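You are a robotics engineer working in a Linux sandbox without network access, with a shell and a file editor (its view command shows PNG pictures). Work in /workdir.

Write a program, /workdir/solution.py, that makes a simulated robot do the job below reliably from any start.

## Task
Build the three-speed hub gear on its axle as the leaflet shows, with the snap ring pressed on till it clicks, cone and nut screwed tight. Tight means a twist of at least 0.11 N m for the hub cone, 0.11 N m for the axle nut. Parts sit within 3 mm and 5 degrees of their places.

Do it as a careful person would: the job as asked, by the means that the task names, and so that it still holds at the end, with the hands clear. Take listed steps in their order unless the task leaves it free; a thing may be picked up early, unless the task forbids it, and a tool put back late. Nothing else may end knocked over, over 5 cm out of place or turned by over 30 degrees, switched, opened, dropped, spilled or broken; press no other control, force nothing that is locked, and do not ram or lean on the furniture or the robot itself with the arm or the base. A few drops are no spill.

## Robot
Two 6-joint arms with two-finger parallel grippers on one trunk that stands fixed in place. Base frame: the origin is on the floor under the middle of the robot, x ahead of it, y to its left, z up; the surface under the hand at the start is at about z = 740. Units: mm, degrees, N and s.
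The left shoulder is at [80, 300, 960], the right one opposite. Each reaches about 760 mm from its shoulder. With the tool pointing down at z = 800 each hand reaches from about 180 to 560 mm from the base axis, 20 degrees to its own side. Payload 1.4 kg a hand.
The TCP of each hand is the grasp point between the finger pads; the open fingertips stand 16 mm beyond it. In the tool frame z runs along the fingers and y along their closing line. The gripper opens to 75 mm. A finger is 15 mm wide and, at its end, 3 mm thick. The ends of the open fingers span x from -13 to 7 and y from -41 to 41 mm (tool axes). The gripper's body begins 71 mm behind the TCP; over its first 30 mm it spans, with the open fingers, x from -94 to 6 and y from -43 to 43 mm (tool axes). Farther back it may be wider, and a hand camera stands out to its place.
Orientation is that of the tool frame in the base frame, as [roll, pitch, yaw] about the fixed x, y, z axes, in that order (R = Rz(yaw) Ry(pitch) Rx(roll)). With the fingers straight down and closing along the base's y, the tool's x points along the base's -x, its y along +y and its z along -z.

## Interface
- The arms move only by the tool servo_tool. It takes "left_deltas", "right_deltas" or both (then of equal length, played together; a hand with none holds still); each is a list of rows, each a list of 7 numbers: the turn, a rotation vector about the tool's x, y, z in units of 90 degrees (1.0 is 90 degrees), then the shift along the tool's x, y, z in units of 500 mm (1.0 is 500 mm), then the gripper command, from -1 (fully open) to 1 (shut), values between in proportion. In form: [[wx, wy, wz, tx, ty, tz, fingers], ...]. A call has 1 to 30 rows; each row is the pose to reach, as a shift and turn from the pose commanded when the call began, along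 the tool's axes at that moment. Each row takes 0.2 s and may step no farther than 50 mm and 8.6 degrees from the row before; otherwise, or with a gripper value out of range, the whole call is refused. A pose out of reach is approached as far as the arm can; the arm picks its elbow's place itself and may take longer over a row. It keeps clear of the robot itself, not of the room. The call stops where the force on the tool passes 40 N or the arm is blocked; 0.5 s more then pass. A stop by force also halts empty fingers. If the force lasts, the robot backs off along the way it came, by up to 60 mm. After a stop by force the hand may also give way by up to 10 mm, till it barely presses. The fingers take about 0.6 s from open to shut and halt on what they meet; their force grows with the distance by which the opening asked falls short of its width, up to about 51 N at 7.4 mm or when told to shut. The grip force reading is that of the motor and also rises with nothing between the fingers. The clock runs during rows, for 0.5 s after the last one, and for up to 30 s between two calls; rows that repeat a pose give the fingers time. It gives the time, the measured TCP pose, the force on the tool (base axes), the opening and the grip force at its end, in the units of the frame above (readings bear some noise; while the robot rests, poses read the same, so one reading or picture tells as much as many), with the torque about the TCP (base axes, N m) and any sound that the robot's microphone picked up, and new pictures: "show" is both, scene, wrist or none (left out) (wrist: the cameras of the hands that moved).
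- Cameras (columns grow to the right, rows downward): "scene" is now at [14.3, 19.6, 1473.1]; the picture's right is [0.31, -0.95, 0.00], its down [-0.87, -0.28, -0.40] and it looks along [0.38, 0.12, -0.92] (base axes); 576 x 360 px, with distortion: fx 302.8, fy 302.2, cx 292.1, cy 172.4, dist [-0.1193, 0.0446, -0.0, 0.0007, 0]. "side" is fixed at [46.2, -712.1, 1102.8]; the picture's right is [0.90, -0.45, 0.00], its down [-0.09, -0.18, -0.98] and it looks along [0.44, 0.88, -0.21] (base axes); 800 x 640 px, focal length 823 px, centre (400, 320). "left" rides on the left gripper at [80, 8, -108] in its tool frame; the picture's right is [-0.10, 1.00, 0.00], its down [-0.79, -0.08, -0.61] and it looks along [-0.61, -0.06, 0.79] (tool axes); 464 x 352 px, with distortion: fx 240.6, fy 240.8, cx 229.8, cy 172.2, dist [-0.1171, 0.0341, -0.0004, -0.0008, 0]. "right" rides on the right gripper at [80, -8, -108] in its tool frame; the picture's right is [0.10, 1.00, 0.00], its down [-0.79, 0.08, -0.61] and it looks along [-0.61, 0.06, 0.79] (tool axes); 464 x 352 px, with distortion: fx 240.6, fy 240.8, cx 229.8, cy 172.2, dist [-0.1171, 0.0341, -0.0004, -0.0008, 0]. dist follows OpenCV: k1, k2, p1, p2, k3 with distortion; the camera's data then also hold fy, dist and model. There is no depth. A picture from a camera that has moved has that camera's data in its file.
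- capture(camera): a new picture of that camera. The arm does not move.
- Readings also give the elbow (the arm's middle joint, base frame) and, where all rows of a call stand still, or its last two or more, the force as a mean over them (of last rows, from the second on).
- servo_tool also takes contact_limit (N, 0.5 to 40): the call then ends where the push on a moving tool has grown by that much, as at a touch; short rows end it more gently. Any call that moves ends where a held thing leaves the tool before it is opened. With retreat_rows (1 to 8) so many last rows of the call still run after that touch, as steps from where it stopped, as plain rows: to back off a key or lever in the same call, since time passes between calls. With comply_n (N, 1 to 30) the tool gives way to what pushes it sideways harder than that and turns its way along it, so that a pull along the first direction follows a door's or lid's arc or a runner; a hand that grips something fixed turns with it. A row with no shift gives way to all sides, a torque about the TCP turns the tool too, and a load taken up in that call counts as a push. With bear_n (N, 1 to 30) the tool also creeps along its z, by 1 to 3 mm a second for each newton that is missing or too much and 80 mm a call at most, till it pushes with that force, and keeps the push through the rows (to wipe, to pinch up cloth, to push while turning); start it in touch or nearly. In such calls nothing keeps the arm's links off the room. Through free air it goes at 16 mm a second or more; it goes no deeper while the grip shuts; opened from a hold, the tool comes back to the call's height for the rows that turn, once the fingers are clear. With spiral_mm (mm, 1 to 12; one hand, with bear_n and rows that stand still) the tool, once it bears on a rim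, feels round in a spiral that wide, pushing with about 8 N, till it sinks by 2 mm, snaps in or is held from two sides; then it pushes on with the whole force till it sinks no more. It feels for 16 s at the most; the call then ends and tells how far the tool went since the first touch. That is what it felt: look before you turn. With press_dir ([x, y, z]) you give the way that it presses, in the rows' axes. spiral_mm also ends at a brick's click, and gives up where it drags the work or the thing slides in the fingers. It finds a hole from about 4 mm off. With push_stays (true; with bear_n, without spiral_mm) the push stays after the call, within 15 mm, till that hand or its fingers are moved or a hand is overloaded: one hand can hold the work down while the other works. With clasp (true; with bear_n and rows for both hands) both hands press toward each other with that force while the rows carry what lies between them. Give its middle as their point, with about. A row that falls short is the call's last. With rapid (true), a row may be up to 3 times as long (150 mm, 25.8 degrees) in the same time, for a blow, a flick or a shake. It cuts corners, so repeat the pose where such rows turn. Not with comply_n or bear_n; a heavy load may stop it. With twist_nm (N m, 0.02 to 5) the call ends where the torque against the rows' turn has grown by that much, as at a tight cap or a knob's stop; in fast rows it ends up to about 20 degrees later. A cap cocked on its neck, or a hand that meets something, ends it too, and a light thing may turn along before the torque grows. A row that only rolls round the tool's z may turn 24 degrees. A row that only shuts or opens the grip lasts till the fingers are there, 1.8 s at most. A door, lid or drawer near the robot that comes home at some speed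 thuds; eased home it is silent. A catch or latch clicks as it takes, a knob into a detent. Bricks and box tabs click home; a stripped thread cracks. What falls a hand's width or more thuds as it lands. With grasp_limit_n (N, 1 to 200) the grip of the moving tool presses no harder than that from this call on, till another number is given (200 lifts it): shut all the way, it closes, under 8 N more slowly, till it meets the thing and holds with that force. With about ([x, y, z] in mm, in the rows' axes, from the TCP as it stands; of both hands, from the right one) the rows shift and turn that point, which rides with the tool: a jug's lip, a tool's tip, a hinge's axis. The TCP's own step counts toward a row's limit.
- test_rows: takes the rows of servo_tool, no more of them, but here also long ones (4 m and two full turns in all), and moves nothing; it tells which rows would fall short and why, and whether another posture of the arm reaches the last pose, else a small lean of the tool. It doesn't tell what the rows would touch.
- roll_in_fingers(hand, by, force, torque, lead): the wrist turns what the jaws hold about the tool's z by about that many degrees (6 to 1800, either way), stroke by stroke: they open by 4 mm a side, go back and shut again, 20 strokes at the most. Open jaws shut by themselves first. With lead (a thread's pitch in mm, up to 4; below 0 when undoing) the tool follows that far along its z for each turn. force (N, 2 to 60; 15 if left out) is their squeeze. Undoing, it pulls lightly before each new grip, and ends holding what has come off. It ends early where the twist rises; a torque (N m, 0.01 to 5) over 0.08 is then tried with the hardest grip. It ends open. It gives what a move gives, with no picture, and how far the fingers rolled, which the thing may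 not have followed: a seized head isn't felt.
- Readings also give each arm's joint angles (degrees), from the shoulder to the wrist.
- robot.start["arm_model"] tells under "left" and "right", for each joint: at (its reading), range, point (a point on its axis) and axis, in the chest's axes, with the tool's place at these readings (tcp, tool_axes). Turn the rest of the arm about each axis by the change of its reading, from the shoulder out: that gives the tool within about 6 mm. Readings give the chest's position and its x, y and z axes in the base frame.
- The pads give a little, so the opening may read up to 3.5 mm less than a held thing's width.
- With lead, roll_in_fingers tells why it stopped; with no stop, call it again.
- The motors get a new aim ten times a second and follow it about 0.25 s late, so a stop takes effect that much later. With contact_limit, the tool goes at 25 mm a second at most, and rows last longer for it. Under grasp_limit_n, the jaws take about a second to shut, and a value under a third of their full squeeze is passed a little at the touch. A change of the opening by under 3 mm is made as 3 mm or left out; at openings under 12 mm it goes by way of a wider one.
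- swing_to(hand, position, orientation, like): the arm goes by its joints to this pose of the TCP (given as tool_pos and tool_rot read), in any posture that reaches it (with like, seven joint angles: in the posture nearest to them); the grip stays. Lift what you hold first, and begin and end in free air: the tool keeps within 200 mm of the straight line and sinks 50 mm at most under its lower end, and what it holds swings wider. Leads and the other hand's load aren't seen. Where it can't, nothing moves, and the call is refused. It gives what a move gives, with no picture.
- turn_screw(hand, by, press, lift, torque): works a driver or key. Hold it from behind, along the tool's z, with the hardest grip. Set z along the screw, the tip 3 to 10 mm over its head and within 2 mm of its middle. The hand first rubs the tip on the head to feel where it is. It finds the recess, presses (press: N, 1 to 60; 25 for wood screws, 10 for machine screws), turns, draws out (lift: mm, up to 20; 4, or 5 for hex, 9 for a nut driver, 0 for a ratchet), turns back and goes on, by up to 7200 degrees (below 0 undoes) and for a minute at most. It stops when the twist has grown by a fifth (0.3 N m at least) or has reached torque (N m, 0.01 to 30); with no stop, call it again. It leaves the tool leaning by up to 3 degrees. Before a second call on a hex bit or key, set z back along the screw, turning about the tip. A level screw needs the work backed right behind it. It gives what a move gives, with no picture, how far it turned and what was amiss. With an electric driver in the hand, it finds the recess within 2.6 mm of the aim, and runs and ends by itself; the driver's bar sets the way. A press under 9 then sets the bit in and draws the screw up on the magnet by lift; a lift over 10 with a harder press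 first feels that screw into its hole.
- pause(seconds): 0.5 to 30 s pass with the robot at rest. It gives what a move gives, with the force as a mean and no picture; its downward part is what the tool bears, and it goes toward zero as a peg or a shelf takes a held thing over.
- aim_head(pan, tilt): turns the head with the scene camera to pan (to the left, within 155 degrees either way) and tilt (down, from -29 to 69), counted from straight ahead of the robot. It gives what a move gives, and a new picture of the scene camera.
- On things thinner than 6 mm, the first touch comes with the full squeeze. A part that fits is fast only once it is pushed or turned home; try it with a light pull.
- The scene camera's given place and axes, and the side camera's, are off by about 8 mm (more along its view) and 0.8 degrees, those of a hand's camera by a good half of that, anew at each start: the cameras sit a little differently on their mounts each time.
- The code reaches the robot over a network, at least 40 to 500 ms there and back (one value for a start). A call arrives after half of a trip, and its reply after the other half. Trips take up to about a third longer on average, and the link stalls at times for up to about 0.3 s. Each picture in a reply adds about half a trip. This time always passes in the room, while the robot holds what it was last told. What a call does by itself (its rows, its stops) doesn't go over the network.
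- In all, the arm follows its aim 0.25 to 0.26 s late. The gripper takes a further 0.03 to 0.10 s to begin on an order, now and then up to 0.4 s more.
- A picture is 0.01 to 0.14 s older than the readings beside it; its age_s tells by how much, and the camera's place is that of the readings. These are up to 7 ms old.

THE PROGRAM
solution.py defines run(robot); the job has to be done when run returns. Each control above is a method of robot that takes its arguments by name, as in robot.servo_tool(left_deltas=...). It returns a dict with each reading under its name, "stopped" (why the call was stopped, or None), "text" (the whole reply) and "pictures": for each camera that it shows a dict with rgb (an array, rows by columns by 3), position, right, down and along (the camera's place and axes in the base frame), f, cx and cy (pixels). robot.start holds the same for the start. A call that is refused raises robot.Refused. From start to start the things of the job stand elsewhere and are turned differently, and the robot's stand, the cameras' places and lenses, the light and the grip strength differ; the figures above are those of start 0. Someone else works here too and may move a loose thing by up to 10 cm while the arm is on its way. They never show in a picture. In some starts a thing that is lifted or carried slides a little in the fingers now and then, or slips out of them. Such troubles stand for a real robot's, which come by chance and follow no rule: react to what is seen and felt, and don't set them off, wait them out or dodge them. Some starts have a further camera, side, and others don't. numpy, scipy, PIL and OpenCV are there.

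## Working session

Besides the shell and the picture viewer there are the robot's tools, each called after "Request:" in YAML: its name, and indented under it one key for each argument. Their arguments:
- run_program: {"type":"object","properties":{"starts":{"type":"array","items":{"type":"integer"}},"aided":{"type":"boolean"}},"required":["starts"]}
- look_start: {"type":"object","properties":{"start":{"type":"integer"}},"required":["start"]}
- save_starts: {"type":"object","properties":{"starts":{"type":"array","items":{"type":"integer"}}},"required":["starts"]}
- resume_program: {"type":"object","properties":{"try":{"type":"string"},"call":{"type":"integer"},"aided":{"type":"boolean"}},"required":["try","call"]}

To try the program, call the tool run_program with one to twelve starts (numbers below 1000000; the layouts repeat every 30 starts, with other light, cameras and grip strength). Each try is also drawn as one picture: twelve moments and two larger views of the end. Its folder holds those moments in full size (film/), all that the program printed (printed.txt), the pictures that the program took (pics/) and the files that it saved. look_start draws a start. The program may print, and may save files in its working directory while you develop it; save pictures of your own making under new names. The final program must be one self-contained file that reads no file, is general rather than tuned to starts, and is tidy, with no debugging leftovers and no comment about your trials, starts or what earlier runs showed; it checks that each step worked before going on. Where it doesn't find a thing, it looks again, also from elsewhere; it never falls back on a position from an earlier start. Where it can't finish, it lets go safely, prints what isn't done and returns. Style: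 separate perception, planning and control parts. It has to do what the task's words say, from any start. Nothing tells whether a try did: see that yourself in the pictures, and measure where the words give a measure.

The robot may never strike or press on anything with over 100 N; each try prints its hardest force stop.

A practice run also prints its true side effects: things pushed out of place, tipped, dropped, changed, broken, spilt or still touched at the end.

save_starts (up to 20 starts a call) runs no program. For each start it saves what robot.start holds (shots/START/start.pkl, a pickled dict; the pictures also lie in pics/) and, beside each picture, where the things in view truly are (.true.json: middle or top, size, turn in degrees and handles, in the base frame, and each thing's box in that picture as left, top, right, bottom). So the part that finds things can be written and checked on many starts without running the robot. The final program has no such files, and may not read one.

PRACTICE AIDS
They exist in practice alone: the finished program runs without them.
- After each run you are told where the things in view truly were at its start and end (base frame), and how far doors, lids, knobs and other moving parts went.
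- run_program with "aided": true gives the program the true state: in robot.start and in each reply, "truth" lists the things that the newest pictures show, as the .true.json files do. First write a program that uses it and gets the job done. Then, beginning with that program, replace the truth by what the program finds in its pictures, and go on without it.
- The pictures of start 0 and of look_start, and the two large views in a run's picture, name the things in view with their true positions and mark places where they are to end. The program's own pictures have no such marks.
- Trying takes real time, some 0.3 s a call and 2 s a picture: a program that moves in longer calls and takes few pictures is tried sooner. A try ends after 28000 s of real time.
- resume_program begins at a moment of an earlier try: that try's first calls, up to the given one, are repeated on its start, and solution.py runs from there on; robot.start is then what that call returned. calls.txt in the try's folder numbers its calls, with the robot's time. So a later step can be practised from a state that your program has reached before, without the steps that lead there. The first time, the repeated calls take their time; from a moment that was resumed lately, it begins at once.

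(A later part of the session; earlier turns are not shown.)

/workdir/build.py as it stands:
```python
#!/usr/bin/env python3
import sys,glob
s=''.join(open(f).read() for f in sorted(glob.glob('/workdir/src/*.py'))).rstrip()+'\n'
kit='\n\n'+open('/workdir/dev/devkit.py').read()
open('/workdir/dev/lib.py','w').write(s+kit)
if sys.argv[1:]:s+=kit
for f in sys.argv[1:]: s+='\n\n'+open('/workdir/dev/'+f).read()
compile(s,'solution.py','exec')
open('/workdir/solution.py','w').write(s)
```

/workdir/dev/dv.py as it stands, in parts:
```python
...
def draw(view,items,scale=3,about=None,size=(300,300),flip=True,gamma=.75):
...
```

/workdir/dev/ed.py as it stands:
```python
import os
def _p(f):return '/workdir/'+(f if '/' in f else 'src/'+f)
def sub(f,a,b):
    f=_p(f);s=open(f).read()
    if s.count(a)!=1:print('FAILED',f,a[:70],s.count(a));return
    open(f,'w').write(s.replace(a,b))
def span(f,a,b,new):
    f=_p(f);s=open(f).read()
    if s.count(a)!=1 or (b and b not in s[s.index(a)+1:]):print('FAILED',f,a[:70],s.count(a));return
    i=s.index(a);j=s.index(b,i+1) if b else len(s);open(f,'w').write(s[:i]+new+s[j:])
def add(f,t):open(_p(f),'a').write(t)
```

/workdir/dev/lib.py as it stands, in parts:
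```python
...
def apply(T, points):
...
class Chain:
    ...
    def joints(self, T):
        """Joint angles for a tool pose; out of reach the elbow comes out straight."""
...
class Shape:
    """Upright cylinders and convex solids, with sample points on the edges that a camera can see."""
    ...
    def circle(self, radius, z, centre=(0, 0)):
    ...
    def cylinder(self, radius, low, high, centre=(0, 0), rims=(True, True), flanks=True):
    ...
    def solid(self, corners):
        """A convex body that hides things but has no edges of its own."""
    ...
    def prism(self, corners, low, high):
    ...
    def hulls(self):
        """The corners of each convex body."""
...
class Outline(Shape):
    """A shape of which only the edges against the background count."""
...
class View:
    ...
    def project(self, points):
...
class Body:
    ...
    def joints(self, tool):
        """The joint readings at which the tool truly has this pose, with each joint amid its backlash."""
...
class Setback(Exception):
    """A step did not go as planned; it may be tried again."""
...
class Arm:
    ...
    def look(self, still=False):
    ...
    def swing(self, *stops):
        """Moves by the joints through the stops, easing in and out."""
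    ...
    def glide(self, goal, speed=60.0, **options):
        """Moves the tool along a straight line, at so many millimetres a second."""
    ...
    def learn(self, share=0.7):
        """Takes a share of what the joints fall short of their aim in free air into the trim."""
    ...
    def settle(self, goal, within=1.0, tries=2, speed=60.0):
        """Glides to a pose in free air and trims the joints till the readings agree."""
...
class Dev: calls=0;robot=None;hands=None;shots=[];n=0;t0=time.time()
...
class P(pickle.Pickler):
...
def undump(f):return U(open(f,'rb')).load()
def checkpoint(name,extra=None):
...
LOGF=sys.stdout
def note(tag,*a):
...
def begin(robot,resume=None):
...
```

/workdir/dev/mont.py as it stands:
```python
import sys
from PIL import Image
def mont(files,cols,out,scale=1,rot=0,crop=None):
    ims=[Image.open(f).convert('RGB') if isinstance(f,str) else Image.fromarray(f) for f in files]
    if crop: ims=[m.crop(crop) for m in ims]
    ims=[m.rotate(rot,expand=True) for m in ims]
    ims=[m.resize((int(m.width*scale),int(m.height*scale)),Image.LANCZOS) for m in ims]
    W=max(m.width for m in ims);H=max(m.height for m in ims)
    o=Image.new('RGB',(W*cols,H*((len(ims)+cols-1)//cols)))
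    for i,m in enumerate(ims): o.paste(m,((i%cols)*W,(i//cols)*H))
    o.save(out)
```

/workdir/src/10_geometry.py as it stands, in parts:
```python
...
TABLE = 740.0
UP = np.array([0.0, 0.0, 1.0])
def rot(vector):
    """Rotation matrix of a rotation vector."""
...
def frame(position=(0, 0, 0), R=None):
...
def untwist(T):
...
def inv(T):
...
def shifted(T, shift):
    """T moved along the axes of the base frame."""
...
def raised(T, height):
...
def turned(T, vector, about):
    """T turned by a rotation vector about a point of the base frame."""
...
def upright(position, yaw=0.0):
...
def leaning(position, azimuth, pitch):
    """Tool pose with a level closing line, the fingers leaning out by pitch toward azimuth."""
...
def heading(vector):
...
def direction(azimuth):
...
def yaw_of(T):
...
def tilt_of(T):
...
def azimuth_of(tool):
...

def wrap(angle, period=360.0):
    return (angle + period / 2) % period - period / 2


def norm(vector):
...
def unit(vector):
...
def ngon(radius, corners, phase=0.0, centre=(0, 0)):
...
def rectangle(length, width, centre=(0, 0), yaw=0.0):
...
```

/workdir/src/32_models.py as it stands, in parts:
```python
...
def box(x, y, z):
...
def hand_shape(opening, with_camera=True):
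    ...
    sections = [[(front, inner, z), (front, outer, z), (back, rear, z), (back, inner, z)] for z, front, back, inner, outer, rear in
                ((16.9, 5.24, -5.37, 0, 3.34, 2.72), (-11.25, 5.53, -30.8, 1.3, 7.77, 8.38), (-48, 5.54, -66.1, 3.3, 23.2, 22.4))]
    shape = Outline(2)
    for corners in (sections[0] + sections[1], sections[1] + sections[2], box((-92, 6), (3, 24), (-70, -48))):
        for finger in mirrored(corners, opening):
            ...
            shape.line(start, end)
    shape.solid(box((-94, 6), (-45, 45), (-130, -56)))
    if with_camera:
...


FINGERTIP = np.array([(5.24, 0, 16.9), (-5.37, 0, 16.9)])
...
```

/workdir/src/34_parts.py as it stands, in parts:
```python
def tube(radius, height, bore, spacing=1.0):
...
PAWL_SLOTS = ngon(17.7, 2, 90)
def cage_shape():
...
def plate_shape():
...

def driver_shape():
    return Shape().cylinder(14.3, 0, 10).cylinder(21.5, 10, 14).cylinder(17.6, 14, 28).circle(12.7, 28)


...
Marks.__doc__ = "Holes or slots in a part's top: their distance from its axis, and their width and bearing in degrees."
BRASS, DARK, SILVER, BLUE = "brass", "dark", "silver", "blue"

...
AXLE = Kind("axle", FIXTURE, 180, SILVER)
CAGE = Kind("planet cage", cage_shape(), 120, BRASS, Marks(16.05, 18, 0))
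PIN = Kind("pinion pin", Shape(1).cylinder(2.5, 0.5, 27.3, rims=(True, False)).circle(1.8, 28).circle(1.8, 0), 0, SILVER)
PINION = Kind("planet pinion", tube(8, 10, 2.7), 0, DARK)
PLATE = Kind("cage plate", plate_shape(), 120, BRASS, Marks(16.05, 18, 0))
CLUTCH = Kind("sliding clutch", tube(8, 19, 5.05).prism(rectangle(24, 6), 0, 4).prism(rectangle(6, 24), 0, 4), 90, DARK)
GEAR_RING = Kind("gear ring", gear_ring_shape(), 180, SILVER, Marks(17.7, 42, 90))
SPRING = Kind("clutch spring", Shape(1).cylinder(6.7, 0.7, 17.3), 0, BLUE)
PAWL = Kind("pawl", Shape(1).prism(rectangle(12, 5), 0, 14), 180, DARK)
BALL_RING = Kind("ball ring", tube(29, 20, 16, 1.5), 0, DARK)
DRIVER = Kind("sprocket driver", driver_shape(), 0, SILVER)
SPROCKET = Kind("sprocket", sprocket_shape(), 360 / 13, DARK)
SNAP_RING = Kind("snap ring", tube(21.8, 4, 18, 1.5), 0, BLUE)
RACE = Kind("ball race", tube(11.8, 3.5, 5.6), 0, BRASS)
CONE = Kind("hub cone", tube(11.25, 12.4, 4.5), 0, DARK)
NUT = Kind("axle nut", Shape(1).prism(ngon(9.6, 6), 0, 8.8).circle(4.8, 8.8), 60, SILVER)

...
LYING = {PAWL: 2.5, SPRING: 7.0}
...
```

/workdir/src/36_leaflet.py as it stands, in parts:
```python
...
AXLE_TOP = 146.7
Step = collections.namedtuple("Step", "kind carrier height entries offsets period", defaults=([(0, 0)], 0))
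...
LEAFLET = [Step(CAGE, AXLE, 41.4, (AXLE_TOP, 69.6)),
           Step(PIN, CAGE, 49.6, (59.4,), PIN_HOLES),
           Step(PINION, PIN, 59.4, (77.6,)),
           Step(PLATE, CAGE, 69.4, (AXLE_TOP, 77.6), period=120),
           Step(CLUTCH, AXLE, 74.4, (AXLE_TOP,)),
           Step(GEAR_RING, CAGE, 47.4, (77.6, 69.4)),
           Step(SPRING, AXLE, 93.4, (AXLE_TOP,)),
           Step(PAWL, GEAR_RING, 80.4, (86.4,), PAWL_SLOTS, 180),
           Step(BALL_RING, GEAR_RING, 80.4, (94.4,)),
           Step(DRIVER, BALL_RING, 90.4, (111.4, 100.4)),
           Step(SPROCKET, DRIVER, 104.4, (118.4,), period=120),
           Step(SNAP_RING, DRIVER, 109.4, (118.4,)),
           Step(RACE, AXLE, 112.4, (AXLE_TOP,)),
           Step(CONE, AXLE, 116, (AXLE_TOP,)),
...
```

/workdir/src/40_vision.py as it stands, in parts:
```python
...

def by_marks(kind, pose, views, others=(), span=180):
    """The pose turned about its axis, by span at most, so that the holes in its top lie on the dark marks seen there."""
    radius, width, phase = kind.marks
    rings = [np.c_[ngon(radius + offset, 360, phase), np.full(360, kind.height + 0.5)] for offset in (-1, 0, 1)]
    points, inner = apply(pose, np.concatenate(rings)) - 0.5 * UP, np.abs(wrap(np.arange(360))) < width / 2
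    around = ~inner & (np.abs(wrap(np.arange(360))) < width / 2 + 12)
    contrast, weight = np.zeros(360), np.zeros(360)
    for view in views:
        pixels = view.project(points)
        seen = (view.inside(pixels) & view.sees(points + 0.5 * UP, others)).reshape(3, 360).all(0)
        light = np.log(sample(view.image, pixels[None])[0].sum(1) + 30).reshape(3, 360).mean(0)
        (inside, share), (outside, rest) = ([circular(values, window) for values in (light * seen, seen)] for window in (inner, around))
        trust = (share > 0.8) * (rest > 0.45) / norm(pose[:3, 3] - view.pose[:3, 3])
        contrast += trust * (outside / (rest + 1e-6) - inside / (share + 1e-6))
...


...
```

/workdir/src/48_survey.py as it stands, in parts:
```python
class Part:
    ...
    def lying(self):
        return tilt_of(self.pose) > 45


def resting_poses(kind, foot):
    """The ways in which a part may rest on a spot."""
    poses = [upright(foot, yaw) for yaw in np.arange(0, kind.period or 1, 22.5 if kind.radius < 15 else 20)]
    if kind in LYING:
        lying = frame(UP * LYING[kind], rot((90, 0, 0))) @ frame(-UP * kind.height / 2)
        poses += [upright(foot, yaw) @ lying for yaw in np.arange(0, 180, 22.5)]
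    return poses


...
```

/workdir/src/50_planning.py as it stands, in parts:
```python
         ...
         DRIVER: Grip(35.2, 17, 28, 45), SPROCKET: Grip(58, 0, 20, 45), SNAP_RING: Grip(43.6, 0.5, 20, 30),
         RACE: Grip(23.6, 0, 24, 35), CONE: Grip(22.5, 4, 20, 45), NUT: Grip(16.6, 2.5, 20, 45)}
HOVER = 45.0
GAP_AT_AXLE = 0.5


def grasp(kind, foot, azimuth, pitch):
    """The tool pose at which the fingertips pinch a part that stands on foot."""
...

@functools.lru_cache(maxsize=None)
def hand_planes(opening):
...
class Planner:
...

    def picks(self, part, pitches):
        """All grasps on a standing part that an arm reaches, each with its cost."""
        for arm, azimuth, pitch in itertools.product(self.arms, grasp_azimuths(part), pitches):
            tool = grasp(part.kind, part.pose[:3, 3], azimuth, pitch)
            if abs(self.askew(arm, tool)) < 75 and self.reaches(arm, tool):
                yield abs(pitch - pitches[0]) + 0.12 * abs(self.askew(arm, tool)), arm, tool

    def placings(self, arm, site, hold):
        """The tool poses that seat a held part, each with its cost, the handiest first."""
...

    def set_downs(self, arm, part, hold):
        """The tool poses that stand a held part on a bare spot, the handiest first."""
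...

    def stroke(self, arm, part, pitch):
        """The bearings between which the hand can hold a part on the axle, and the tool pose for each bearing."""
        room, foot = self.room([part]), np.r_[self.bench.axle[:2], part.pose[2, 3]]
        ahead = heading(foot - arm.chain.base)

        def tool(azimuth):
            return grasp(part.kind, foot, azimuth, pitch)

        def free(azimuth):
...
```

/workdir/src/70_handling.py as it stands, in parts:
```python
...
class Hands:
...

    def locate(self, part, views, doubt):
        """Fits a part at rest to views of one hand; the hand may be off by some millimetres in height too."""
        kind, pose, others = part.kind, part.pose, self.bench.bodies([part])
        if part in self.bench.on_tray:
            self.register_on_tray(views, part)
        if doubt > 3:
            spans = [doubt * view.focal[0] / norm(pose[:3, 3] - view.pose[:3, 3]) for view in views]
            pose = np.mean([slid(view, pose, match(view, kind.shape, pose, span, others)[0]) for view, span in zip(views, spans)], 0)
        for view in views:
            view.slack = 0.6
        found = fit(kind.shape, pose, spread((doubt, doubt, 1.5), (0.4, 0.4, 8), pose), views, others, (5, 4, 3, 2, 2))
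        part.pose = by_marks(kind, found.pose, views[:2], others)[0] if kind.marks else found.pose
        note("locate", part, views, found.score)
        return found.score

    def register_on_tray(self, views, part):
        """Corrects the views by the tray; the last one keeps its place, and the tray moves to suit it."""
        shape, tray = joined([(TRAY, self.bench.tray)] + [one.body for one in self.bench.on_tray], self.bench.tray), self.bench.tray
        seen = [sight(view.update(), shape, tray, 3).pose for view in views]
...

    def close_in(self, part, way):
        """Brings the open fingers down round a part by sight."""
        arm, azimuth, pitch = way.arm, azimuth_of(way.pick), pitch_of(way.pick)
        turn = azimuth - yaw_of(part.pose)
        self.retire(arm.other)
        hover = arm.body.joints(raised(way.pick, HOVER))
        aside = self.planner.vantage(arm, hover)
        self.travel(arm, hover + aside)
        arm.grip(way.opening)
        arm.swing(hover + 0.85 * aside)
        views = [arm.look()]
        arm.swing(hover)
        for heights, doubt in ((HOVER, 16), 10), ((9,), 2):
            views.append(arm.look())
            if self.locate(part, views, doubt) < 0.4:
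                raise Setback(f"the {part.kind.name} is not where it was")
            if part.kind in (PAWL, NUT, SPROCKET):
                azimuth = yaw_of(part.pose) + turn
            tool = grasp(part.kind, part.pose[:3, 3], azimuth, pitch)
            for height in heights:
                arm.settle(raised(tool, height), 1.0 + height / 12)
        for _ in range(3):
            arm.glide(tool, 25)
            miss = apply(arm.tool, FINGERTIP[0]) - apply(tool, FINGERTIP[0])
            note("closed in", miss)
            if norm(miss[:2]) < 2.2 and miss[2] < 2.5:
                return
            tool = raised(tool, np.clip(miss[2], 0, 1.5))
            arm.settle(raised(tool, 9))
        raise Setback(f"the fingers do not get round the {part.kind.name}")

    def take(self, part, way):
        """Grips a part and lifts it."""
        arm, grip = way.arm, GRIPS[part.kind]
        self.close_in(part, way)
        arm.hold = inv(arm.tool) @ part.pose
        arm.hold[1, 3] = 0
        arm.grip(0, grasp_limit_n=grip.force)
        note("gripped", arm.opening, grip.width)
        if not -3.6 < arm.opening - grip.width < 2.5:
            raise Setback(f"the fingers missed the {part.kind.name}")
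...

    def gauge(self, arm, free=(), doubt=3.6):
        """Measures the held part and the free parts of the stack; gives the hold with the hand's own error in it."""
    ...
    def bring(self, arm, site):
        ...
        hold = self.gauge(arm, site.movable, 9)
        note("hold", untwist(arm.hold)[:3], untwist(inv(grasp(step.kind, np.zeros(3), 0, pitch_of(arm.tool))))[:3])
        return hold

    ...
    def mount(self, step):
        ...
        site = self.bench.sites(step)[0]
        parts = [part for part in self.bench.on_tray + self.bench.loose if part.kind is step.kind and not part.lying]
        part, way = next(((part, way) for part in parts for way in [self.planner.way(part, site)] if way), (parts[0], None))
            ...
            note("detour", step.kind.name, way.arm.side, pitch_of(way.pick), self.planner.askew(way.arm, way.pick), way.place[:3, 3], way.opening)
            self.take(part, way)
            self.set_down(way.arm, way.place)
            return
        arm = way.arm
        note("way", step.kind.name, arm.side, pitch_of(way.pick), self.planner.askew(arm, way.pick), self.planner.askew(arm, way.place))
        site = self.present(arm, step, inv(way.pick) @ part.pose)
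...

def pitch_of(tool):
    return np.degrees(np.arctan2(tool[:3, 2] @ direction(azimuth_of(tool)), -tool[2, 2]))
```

View /workdir/pics/a.png

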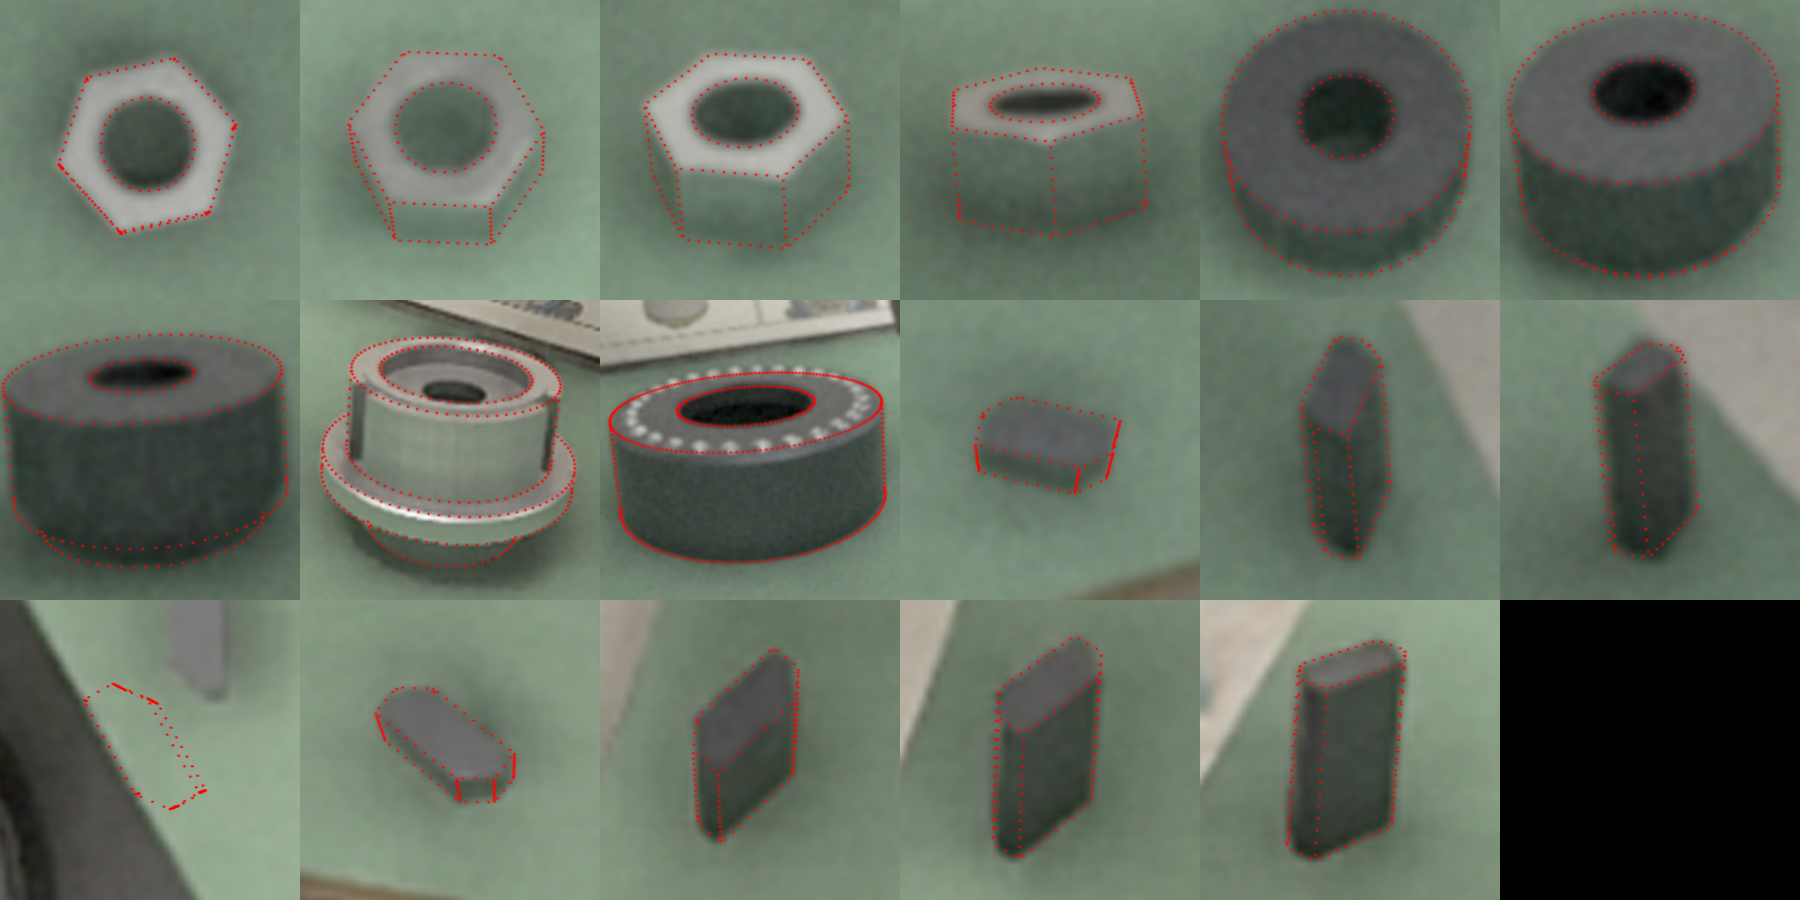

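```bash
cd /workdir/dev && ls ../runs/032_start0/n*.pkl | head -20; cat > t7.py <<'E'
from dv import *
import glob
ims=[]
for f in sorted(glob.glob('../runs/028_start0/n*.pkl'))[4::9][:6]:
    tag,kind,pose,views,bodies=undump(f)
    if tag!='gauge':continue
    v=views[1];m=draw(v,[],2,flip=False)
    sh,T=v.blockers[1]
    for c in sh.hulls[:7]:
        p=(v.project(apply(T,c))+.5)*2-.5
        cv2.polylines(m,[cv2.convexHull(p.astype(np.int32))],True,(255,0,0),1)
    ims.append(m[::-1,::-1].copy())
mont(ims[:4],2,'../pics/a.png')
E
rm -f ../pics/a.png; python t7.py
```

```text
../runs/032_start0/n077.pkl
../runs/032_start0/n078.pkl
../runs/032_start0/n079.pkl
../runs/032_start0/n080.pkl
../runs/032_start0/n081.pkl
../runs/032_start0/n082.pkl
../runs/032_start0/n083.pkl
```

View /workdir/pics/a.png

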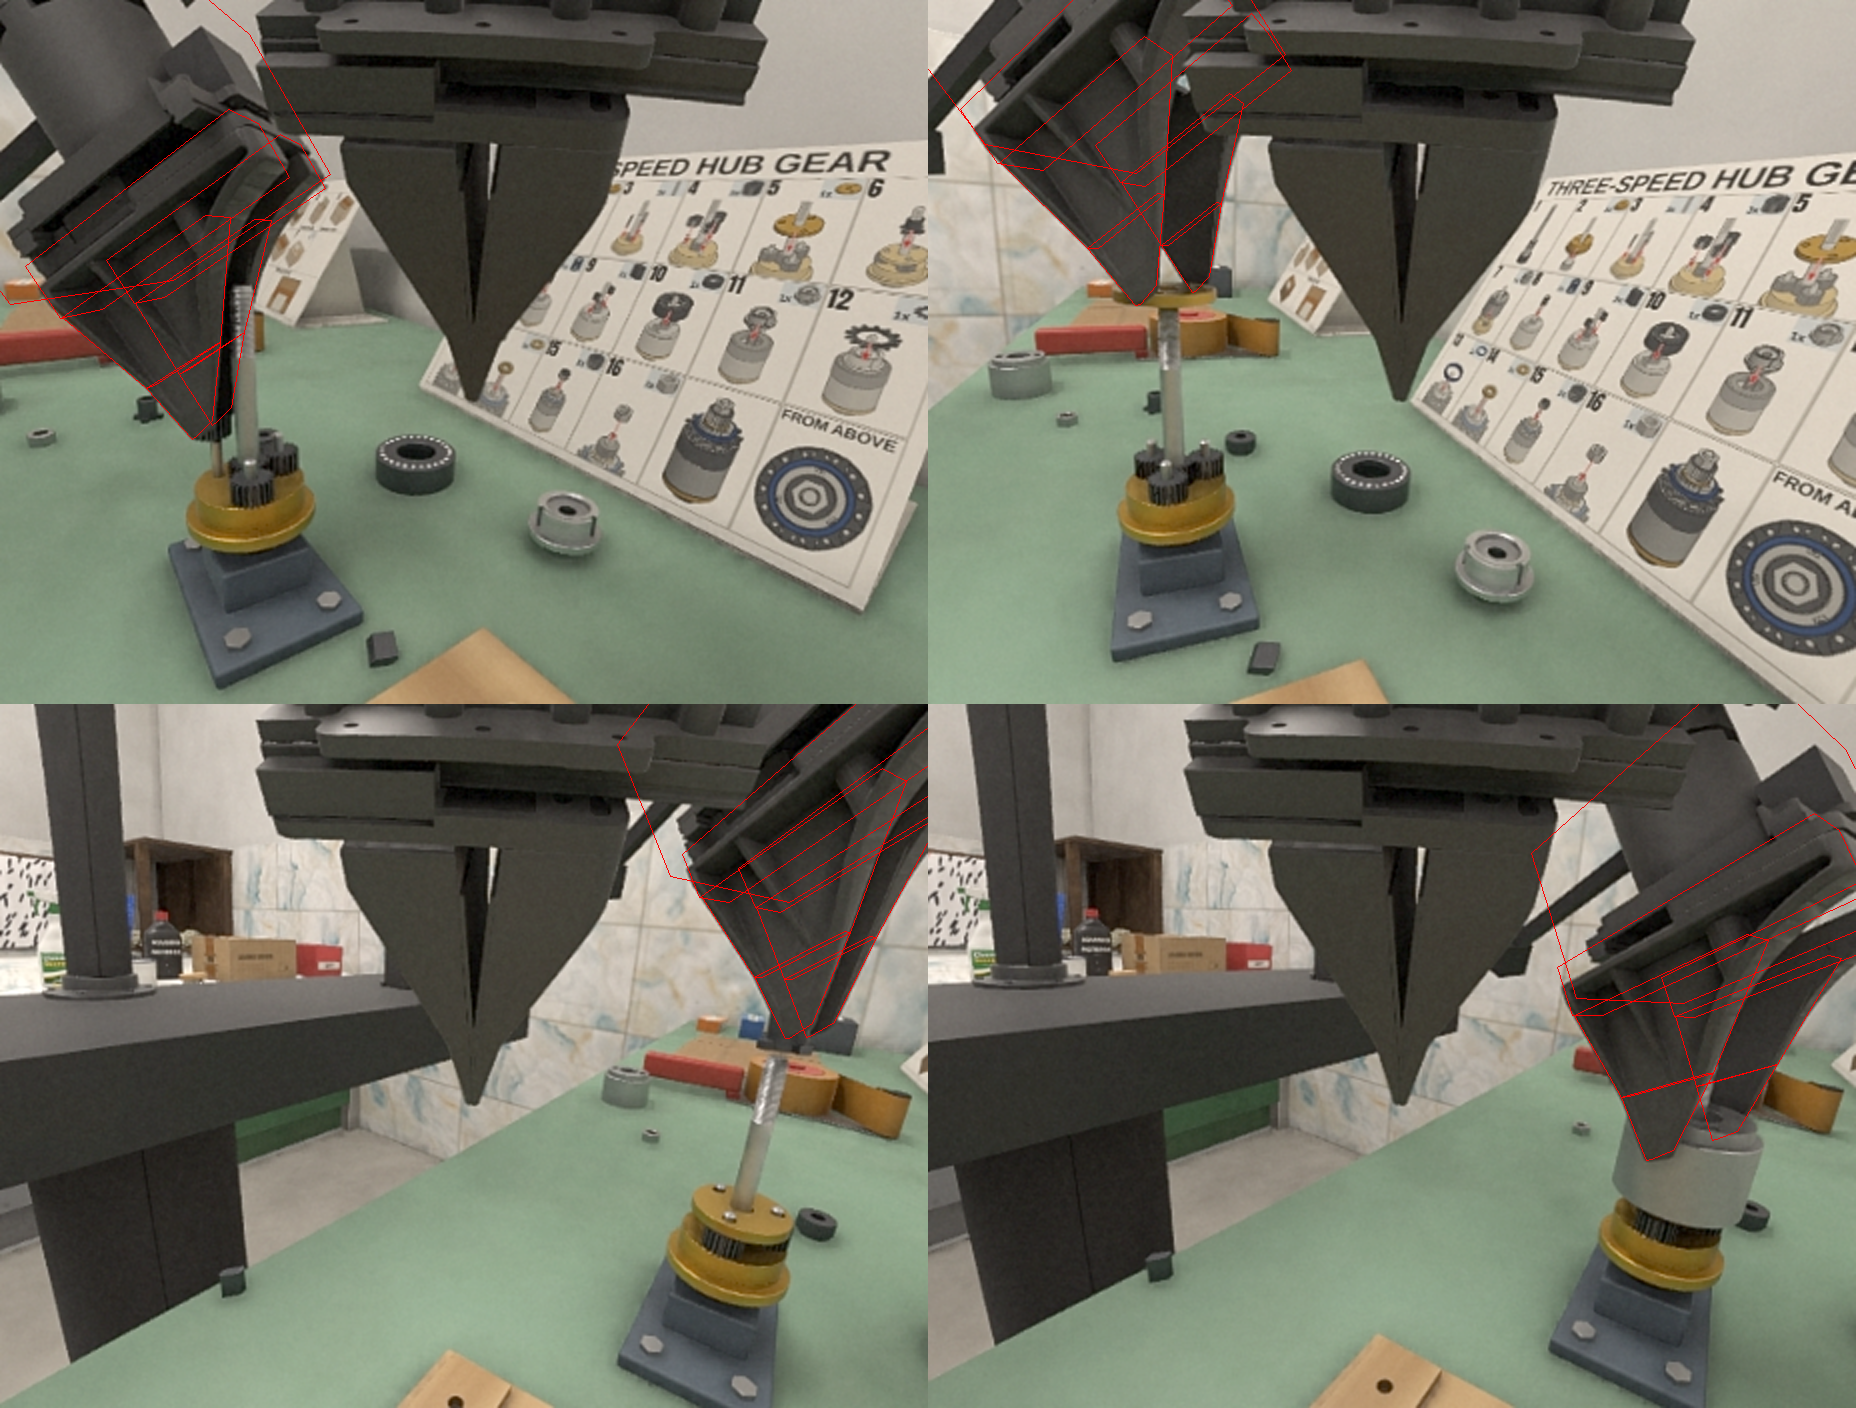

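```bash
cd /workdir/dev && cat > /tmp/e.py <<'E'
from ed import *
sub('32_models.py','''(-48, 5.54, -66.1, 3.3, 23.2, 22.4))]
    shape = Outline(2)
    for corners in (sections[0] + sections[1], sections[1] + sections[2], box((-92, 6), (3, 24), (-70, -48))):''','''(-48, 5.54, -66.1, 3.3, 23.2, 22.4))]
    shape = Outline(2)
    for corners in (sections[0] + sections[1], sections[1] + sections[2], sections[2] + box((-90, 6), (3, 24), [-72])):''')
sub('32_models.py','shape.solid(box((-94, 6), (-45, 45), (-130, -56)))','shape.solid(box((-94, 6), (-45, 45), (-130, -73)) + box((-72, 6), (-45, 45), [-56]))')
span('34_parts.py','def driver_shape','BRASS, DARK','''def pawl_shape():
    half = np.array([(3.35, -2.5), (6, -0.45), (6, 2.5)])
    return Shape(1).prism(np.r_[half, -half], 0, 14)


def ball_ring_shape():
    return Shape().cylinder(29, 0, 19).cylinder(27.7, 19, 20, rims=(False, False), flanks=False).circle(14.9, 20)


def driver_shape():
    return Shape().cylinder(14, 0, 9.7).cylinder(21.5, 9.7, 14).cylinder(17.5, 14, 28).circle(12.8, 28)


def cone_shape():
    return Shape(1).cylinder(9.6, 0, 2.6, rims=(True, False)).cylinder(11.7, 2.6, 13).circle(4.45, 13)


Marks = collections.namedtuple("Marks", "radius height width phase")
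Marks.__doc__ = "Holes, slots or grooves: their distance from a part's axis and foot, and their width and bearing in degrees."
''')
sub('34_parts.py','cage_shape(), 120, BRASS, Marks(16.05, 18, 0))','cage_shape(), 120, BRASS, Marks(16.05, 18, 18, 0))')
sub('34_parts.py','plate_shape(), 120, BRASS, Marks(16.05, 18, 0))','plate_shape(), 120, BRASS, Marks(16.05, 5, 18, 0))')
sub('34_parts.py','Marks(17.7, 42, 90)','Marks(17.7, 40, 42, 90)')
sub('34_parts.py','Shape(1).prism(rectangle(12, 5), 0, 14), 180','pawl_shape(), 180')
sub('34_parts.py','tube(29, 20, 16, 1.5)','ball_ring_shape()')
sub('34_parts.py','driver_shape(), 0, SILVER)','driver_shape(), 120, SILVER, Marks(17.5, 22, 12, 0))')
sub('34_parts.py','tube(11.25, 12.4, 4.5)','cone_shape()')
sub('34_parts.py','prism(ngon(9.6, 6), 0, 8.8).circle(4.8, 8.8)','prism(ngon(9.63, 6), 0, 8.8).circle(4.95, 8.8)')
span('40_vision.py','def by_marks','        light = ','''def by_marks(kind, pose, views, others=(), span=180):
    """The pose turned about its axis, by span at most, so that its marks lie on the dark places seen there."""
    radius, height, width, phase = kind.marks
    outward, upward = np.c_[ngon(1, 360, phase), np.zeros(360)], np.tile(UP, (360, 1))
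    normals, across = (upward, outward) if height == kind.height else (outward, 2 * upward)
    points = apply(pose, np.concatenate([radius * outward + height * UP + offset * across for offset in (-1, 0, 1)]))
    normals, inner = np.tile(normals @ pose[:3, :3].T, (3, 1)), np.abs(wrap(np.arange(360))) < width / 2
    around = ~inner & (np.abs(wrap(np.arange(360))) < width / 2 + 12)
    contrast, weight = np.zeros(360), np.zeros(360)
    for view in views:
        pixels, facing = view.project(points), normals @ unit(view.pose[:3, 3] - points.mean(0)) > 0.22
        seen = (facing & view.inside(pixels) & view.sees(points + 0.5 * normals, others)).reshape(3, 360).all(0)
''')
sub('36_leaflet.py','''           Step(PAWL, GEAR_RING, 80.4, (86.4,), PAWL_SLOTS, 180),
           Step(BALL_RING, GEAR_RING, 80.4, (94.4,)),
           Step(DRIVER, BALL_RING, 90.4, (111.4, 100.4)),
           Step(SPROCKET, DRIVER, 104.4, (118.4,), period=120),
           Step(SNAP_RING, DRIVER, 109.4, (118.4,)),
           Step(RACE, AXLE, 112.4, (AXLE_TOP,)),''','''           Step(PAWL, GEAR_RING, 81.4, (87.4,), PAWL_SLOTS, 180),
           Step(BALL_RING, GEAR_RING, 81.4, (95.4,)),
           Step(DRIVER, BALL_RING, 91.4, (AXLE_TOP, 101.4)),
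           Step(SPROCKET, DRIVER, 105.4, (119.4,), period=120),
           Step(SNAP_RING, DRIVER, 110.4, (119.4,)),
           Step(RACE, AXLE, 115.4, (AXLE_TOP,)),''')
# planning
sub('50_planning.py','CONE: Grip(22.5, 4, 20, 45)','CONE: Grip(23.4, 4, 20, 45)')
span('50_planning.py','def grasp(kind','@functools.lru_cache','''def grasp(part, azimuth, pitch):
    """The tool pose at which the fingertips pinch a part; one that lies is taken near its top if it is to be stood up."""
    kind, R = part.kind, leaning(UP, azimuth, pitch)[:3, :3]
    point = part.pose[:3, 3] + UP * GRIPS[kind].tip
    if part.lying:
        point = part.middle + direction(azimuth) * kind.height / 4 * (pitch <= TIPPING[0]) - UP * min(LYING[kind] - 0.2, 5)
    share, tips = np.clip(0.5 + pitch / 60, 0.1, 0.9), FINGERTIP @ R.T
    return frame(point - np.r_[(share * tips[0] + (1 - share) * tips[1])[:2], tips[:, 2].min()], R)


def grasp_azimuths(part, pitch):
    """The azimuths from which the fingers close squarely on a part."""
    if part.lying:
        return heading(part.pose[:3, 2]) + np.arange(0, 359.9, 360 if part.kind is PAWL and pitch <= TIPPING[0] else 180)
    step, phase = {PAWL: (180, 90), NUT: (60, 0), SPROCKET: (180 / 13, 7)}.get(part.kind, (12, -yaw_of(part.pose)))
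    return yaw_of(part.pose) + phase + np.arange(0, 359.9, step)


''')
sub('50_planning.py','GAP_AT_AXLE = 0.5\n','GAP_AT_AXLE = 0.5\nSTEEP, TIPPING, TIPPED = (20, 10, 30, 0, 40, -10, 48, -20), (-38, -41), 46\n')
span('50_planning.py','    def picks(self','    def placings','''    def picks(self, part, pitches):
        """All grasps on a part that an arm reaches, each with its cost."""
        for arm, pitch in itertools.product(self.arms, pitches):
            for tool in (grasp(part, azimuth, pitch) for azimuth in grasp_azimuths(part, pitch)):
                if abs(self.askew(arm, tool)) < (105 if part.lying else 75) and self.reaches(arm, tool):
                    yield abs(pitch - pitches[0]) + 0.12 * abs(self.askew(arm, tool)), arm, tool

''')
span('50_planning.py','    def set_downs','    def stroke','''    def set_downs(self, arm, part, hold, pitch):
        """The tool poses of a pitch that put a held part on a bare spot, the handiest first, and its poses there."""
        room, axle, bare = self.room([part]), self.bench.axle, self.bench.bare
        gaps = room.tree.query(np.c_[bare, np.full(len(bare), TABLE + 8)])[0] - part.kind.radius
        reaches = np.array([np.linalg.norm(bare - one.chain.base[:2], axis=1) for one in self.arms])
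        costs = np.abs(reaches.min(0) - 420) + 0.4 * np.linalg.norm(bare - axle[:2], axis=1) - 3 * np.minimum(gaps, 60)
        for spot in bare[[i for i in np.argsort(costs) if gaps[i] > 28]]:
            for askew in 0, -30, 30, -60, 60:
                tool = leaning((0, 0, 0), heading(spot - arm.chain.base[:2]) + askew, pitch)
                corners = apply(tool @ hold, np.concatenate(part.kind.shape.hulls))
                tool = shifted(tool, np.r_[spot - corners.mean(0)[:2], TABLE - corners[:, 2].min()])
                if self.leeway(arm, room, tool, wide_for(part.kind), HOVER) > 3:
                    yield tool, Part(part.kind, settled(part.kind, tool @ hold))

    def safe_picks(self, part, pitches, without=()):
        """The grasps on a part that keep clear of everything else, the safest first."""
        room, options = self.room([part, *without]), []
        for cost, arm, pick in self.picks(part, pitches):
            for opening in wide_for(part.kind), wide_for(part.kind) - 6:
                leeway = self.leeway(arm, room, pick, opening, HOVER)
                if leeway > 0:
                    options.append((0.15 * cost - min(leeway, 8) - opening / 3, Way(arm, pick, None, opening)))
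        return [way for _, way in sorted(options, key=lambda option: option[0])]

    def detour(self, part, site):
        """A way to a bare spot from which the part can go on to the site, or can at least be stood up."""
        def ready(moved):
            return self.safe_picks(moved, TIPPING, [part]) if moved.lying else self.way(moved, site, [part])

        for pitches in (TIPPING, STEEP)[not part.lying:]:
            ways = self.safe_picks(part, pitches)
            for way in ways[:3] + ways[3::len(ways) // 6 + 1]:
                pitch = TIPPED if pitches is TIPPING else pitch_of(way.pick)
                for place, moved in itertools.islice(self.set_downs(way.arm, part, inv(way.pick) @ part.pose, pitch), 40):
                    if ready(moved):
                        return way._replace(place=place)
        raise Setback(f"there is no way to take the {part.kind.name}")

''')
sub('50_planning.py','''        room, foot = self.room([part]), np.r_[self.bench.axle[:2], part.pose[2, 3]]
        ahead = heading(foot - arm.chain.base)

        def tool(azimuth):
            return grasp(part.kind, foot, azimuth, pitch)
''','''        room, centred = self.room([part]), Part(part.kind, upright((*self.bench.axle[:2], part.pose[2, 3])))
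        ahead = heading(self.bench.axle - arm.chain.base)

        def tool(azimuth):
            return grasp(centred, azimuth, pitch)
''')
sub('48_survey.py','''def resting_poses(kind, foot):
    """The ways in which a part may rest on a spot."""
    poses = [upright(foot, yaw) for yaw in np.arange(0, kind.period or 1, 22.5 if kind.radius < 15 else 20)]
    if kind in LYING:
        lying = frame(UP * LYING[kind], rot((90, 0, 0))) @ frame(-UP * kind.height / 2)
        poses += [upright(foot, yaw) @ lying for yaw in np.arange(0, 180, 22.5)]
    return poses
''','''def laid(kind, spot, azimuth):
    """The pose of a part that lies on a spot with its top toward the azimuth."""
    return upright(spot, azimuth + 90) @ frame(UP * LYING[kind], rot((90, 0, 0))) @ frame(-UP * kind.height / 2)


def settled(kind, pose):
    """The pose in which a part comes to rest that is let go on the bench."""
    spot = np.r_[apply(pose, UP * kind.height / 2)[:2], TABLE]
    return upright(spot, yaw_of(pose)) if tilt_of(pose) < 45 else laid(kind, spot, heading(pose[:3, 2]))


def resting_poses(kind, spot):
    """The ways in which a part may rest on a spot."""
    poses = [upright(spot, yaw) for yaw in np.arange(0, kind.period if kind.period and not kind.marks else 1, 22.5)]
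    return poses + [laid(kind, spot, azimuth) for azimuth in np.arange(0, 180, 22.5) if kind in LYING]
''')
span('70_handling.py','    def locate','    def register_on_tray','''    def locate(self, part, views, doubt):
        """Fits a part at rest to views of one hand; the hand may be off by some millimetres in height too."""
        kind, pose, others = part.kind, part.pose, self.bench.bodies([part])
        if part in self.bench.on_tray:
            self.register_on_tray(views, part)
        for view in views:
            view.slack, view.attention = 0.6, np.float32(view.clear)
        if doubt > 3:
            turns = np.arange(0, 180, 12) if part.lying or kind is PAWL else np.arange(0, kind.period, 12) if kind in (NUT, CLUTCH) else [0]
            pose = seek_resting(kind.shape, [turned(pose, UP * turn, part.middle) for turn in turns], views, doubt, others)
        poses = [pose] + [turned(pose, UP * 180, apply(pose, UP * kind.height / 2))] * (part.lying and kind is PAWL)
        fits = [fit(kind.shape, pose, spread((doubt, doubt, 1.5), (0.4, 0.4, 8), pose), views, others, (4, 3, 2, 2)) for pose in poses]
        found = max(fits, key=lambda found: found.score)
        part.pose = by_marks(kind, found.pose, views[:2], others)[0] if kind.marks else found.pose
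        note("locate", part, views, found.score, None, np.array([one.score for one in fits]))
        return found.score

''')
sub('40_vision.py','''def by_marks(''','''def seek_resting(shape, poses, views, doubt, others):
    """The one of the poses that, slid along its level by doubt at most, best suits the views."""
    spans = [doubt * view.focal[0] / norm(poses[0][:3, 3] - view.pose[:3, 3]) for view in views]
    matches = [[match(view, shape, pose, span, others) for view, span in zip(views, spans)] for pose in poses]
    best = np.argmax([sum(merit for _, merit in one) for one in matches])
    places = [slid(view, poses[best], shift) for view, (shift, _) in zip(views, matches[best])]
    return np.average(places, 0, [merit ** 4 + 1e-9 for _, merit in matches[best]])


def by_marks(''')
span('70_handling.py','    def close_in','    def gauge','''    def close_in(self, part, way):
        """Brings the open fingers down round a part by sight, unless it proves to be turned otherwise than thought."""
        arm, planned, pitch = way.arm, azimuth_of(way.pick), round(pitch_of(way.pick))
        self.retire(arm.other)
        hover = arm.body.joints(raised(way.pick, HOVER))
        aside = self.planner.vantage(arm, hover)
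        self.travel(arm, hover + aside)
        arm.grip(way.opening)
        arm.swing(hover + 0.85 * aside)
        views = [arm.look()]
        arm.swing(hover)
        for heights, doubt in ((HOVER, 16), 10), ((9,), 2):
            views.append(arm.look())
            if self.locate(part, views, doubt) < 0.4:
                raise Setback(f"the {part.kind.name} is not where it was")
            azimuth = min(grasp_azimuths(part, pitch), key=lambda azimuth: abs(wrap(azimuth - planned)))
            if abs(wrap(azimuth - planned)) > 20:
                arm.swing(hover)
                return False
            tool = grasp(part, azimuth, pitch)
            for height in heights:
                arm.settle(raised(tool, height), 1.0 + height / 12)
        for _ in range(3):
            arm.glide(tool, 25)
            miss = apply(arm.tool, FINGERTIP[0]) - apply(tool, FINGERTIP[0])
            note("closed in", miss)
            if norm(miss[:2]) < 2.2 and miss[2] < 2.5:
                return True
            tool = raised(tool, np.clip(miss[2], 0, 1.5))
            arm.settle(raised(tool, 9))
        raise Setback(f"the fingers do not get round the {part.kind.name}")

    def take(self, part, way):
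        """Grips a part and lifts it, unless the way has to be planned anew."""
        arm, grip = way.arm, GRIPS[part.kind]
        if not self.close_in(part, way):
            return False
        arm.hold = inv(arm.tool) @ part.pose
        arm.hold[1, 3] = 0
        arm.grip(0, grasp_limit_n=grip.force)
        note("gripped", arm.opening, grip.width)
        if not -3.6 < arm.opening - grip.width < 2.5:
            raise Setback(f"the fingers missed the {part.kind.name}")
        arm.load = part
        (self.bench.on_tray if part in self.bench.on_tray else self.bench.loose).remove(part)
        arm.glide(raised(arm.goal, HOVER))
        arm.learn(0.5)
        return True

    def set_down(self, arm, tool):
        """Lowers the held part, at a tool pose, till it rests on the bench."""
        part = arm.load
        tool = raised(tool, TABLE - apply(tool @ arm.hold, np.concatenate(part.kind.shape.hulls))[:, 2].min())
        self.retire(arm.other)
        self.travel(arm, arm.body.joints(raised(tool, HOVER)))
        arm.settle(raised(tool, 10), 1.5)
        for height in np.arange(3, -12, -1.5):
            arm.glide(raised(tool, height), 15)
            note("down", height, (arm.tool @ arm.hold - tool @ arm.hold)[:3, 3])
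            if (arm.tool @ arm.hold - tool @ arm.hold)[2, 3] > height + 2.5:
                break
        part.pose = settled(part.kind, arm.tool @ arm.hold)
        self.let_go(arm, HOVER)
        self.bench.loose.append(part)

''')
sub('70_handling.py','''        note("hold", untwist(arm.hold)[:3], untwist(inv(grasp(step.kind, np.zeros(3), 0, pitch_of(arm.tool))))[:3])
''','''        note("hold", untwist(arm.hold)[:3], untwist(inv(grasp(Part(step.kind, np.eye(4)), 0, pitch_of(arm.tool))))[:3])
''')
span('70_handling.py','        parts = [part for part in self.bench.on_tray','        arm = way.arm\n        note("way"','''        parts = sorted((part for part in self.bench.on_tray + self.bench.loose if part.kind is step.kind), key=lambda part: part.lying)
        part, way = next(((part, way) for part in parts if not part.lying for way in [self.planner.way(part, site)] if way), (parts[0], None))
        if way is None:
            way = self.planner.detour(part, site)
            note("detour", step.kind.name, way.arm.side, pitch_of(way.pick), self.planner.askew(way.arm, way.pick), way.place[:3, 3], self.planner.askew(way.arm, way.place), way.opening)
            if self.take(part, way):
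                self.set_down(way.arm, way.place)
            checkpoint(f"moved{Dev.calls}")
            return
''')
sub('70_handling.py','''        self.take(part, way)
        hold = self.bring(arm, site)
        checkpoint(f"over{len(self.bench.built)}", (arm, site, hold))
        self.finish(arm, site, hold)
''','''        if self.take(part, way):
            hold = self.bring(arm, site)
            checkpoint(f"over{len(self.bench.built)}", (arm, site, hold))
            self.finish(arm, site, hold)
''')
span('70_handling.py','\n\ndef pitch_of',None,'')
sub('10_geometry.py','def wrap(','''def pitch_of(tool):
    return np.degrees(np.arctan2(tool[:3, 2] @ direction(azimuth_of(tool)), -tool[2, 2]))


def wrap(''')
E
python /tmp/e.py; cat > x1.py <<'E'
def run(robot):
    h=begin(robot,'/workdir/runs/032_start0/cp_built11.pkl');b=h.bench
    try:
        for step in LEAFLET[7:8]:
            for k in range(9):
                if b.sites(step):h.mount(step)
    except Exception:
        traceback.print_exc(file=LOGF)
    LOGF.flush()
E
cd .. && ./build.py x1.py && cd dev && cat > t8.py <<'E'
from dv import *
import time
c,h=undump('../runs/032_start0/cp_built11.pkl');Dev.hands=h;b=h.bench;P=h.planner
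site=b.sites(LEAFLET[7])[0]
for part in b.loose:
    if part.kind is PAWL:
        for flip in (0,180)[:1+part.lying]:
            part.pose=turned(part.pose,UP*flip,part.middle);t=time.time()
            w=P.detour(part,site);print(part.lying,part.middle,heading(part.pose[:3,2]),w.arm.side,pitch_of(w.pick),P.askew(w.arm,w.pick),w.place[:3,3],P.askew(w.arm,w.place),pitch_of(w.place),w.opening,time.time()-t)
E
python t8.py
```

```text
Traceback (most recent call last):
  File "/tmp/e.py", line 1, in <module>
    from ed import *
ModuleNotFoundError: No module named 'ed'
Traceback (most recent call last):
  File "/workdir/dev/t8.py", line 9, in <module>
    w=P.detour(part,site);print(part.lying,part.middle,heading(part.pose[:3,2]),w.arm.side,pitch_of(w.pick),P.askew(w.arm,w.pick),w.place[:3,3],P.askew(w.arm,w.place),pitch_of(w.place),w.opening,time.time()-t)
  File "/workdir/dev/lib.py", line 1565, in detour
    raise Setback(f"there is no way to take the {part.kind.name}")
lib.Setback: there is no way to take the pawl
```

```bash
cd /workdir/dev && PYTHONPATH=. python /tmp/e.py && cd .. && ./build.py x1.py && cd dev && python t8.py
```

```text
True [485.39   6.93 742.5 ] 67.5 right 29.999999999999996 31.943806898778632 [336.99  48.22 757.46] 2.842170943040401e-14 29.999999999999993 28 1.5451991558074951
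True [485.39   6.93 742.5 ] -112.50000000000001 right 29.999999999999996 31.943806898778632 [364.82  48.36 757.46] 0.0 29.999999999999996 28 0.8676297664642334
False [247.31 -53.36 747.  ] 0.0 left -20.0 39.354574194009786 [426.33 192.56 765.72] 29.82015230032266 -20.0 28 0.11552309989929199
```

Request:
resume_program:
  try: "032_start0"
  call: 675

```text
start 0: the program ran to its end; ended at 1071 s after 12 calls; force stops 0; side effects: none; picture: runs/034_start0/film.png
truly, at the start (base frame, mm): planet cage middle [369.0, 134.0, 749.0], turned -79.0 degrees; pinion pin middle [384.0, -37.0, 764.0], turned -88.0 degrees; planet pinion middle [455.0, 141.0, 745.0], turned 22.0 degrees; pinion pin middle [385.0, -77.0, 764.0], turned -88.0 degrees; planet pinion middle [498.0, 298.0, 745.0], turned 144.0 degrees; pinion pin middle [387.0, -117.0, 764.0], turned -88.0 degrees; planet pinion middle [307.0, 232.0, 745.0], turned 96.0 degrees; cage plate middle [441.0, -50.0, 762.0], turned -48.0 degrees; sliding clutch middle [444.0, 341.0, 749.0], turned 67.0 degrees; gear ring middle [308.0, 426.0, 760.0], turned -89.0 degrees; clutch spring middle [626.0, -198.0, 749.0], turned -124.0 degrees; pawl middle [251.0, -50.0, 747.0], turned -121.0 degrees; pawl middle [488.0, 14.0, 742.0], turned 155.0 degrees; ball ring middle [590.0, 136.0, 750.0], turned -142.0 degrees; sprocket driver middle [613.0, 18.0, 754.0], turned 65.0 degrees; sprocket middle [464.0, -134.0, 762.0], turned -78.0 degrees
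truly, at the end (base frame, mm): planet cage middle [458.0, 80.0, 791.0], turned 164.0 degrees; sliding clutch middle [458.0, 80.0, 824.0], turned 38.0 degrees; gear ring middle [459.0, 79.0, 808.0], turned -171.0 degrees; clutch spring middle [458.0, 80.0, 843.0], turned -93.0 degrees; pawl middle [251.0, -50.0, 747.0], turned -121.0 degrees; pawl middle [488.0, 14.0, 742.0], turned 155.0 degrees; ball ring middle [590.0, 136.0, 750.0], turned -142.0 degrees; sprocket driver middle [613.0, 18.0, 754.0], turned 65.0 degrees; sprocket middle [464.0, -134.0, 762.0], turned -78.0 degrees; hub ball race middle [435.0, -215.0, 762.0], turned -88.0 degrees; snap ring middle [498.0, -216.0, 762.0], turned -88.0 degrees; hub cone middle [511.0, 229.0, 747.0], turned -62.0 degrees; axle nut middle [367.0, 323.0, 744.0], turned 162.0 degrees; pedal frame middle [368.0, -450.0, 782.0], turned -84.0 degrees; hub parts board middle [449.0, -130.0, 752.0], turned -88.0 degrees; dust cap middle [363.0, -355.0, 757.0], turned -90.0 degrees
```

```bash
cd /workdir && cat runs/034_start0/log.txt
```

```text
   c675 detour pawl left -20.0 39.4 [426.3 192.6 765.7] 29.8 28
Traceback (most recent call last):
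  File "solution.py", line 2248, in run
    if b.sites(step):h.mount(step)
                     ~~~~~~~^^^^^^
  File "solution.py", line 2167, in mount
    if self.take(part, way):
       ~~~~~~~~~^^^^^^^^^^^
  File "solution.py", line 1977, in take
    if not self.close_in(part, way):
           ~~~~~~~~~~~~~^^^^^^^^^^^
  File "solution.py", line 1955, in close_in
    if self.locate(part, views, doubt) < 0.4:
       ~~~~~~~~~~~^^^^^^^^^^^^^^^^^^^^
  File "solution.py", line 1928, in locate
    poses = [pose] + [turned(pose, UP * 180, apply(pose, UP * kind.height / 2))] * (part.lying and kind is PAWL)
                     ~~~~~~~~~~~~~~~~~~~~~~~~~~~~~~~~~~~~~~~~~~~~~~~~~~~~~~~~~~~~^~~~~~~~~~~~~~~~~~~~~~~~~~~~~~~
TypeError: can't multiply sequence by non-int of type 'numpy.bool'
```

```bash
cd /workdir/dev && python - <<'E'
from ed import *
sub('48_survey.py','return tilt_of(self.pose) > 45','return bool(tilt_of(self.pose) > 45)')
E
cd .. && ./build.py x1.py
```

```text
(no output)
```

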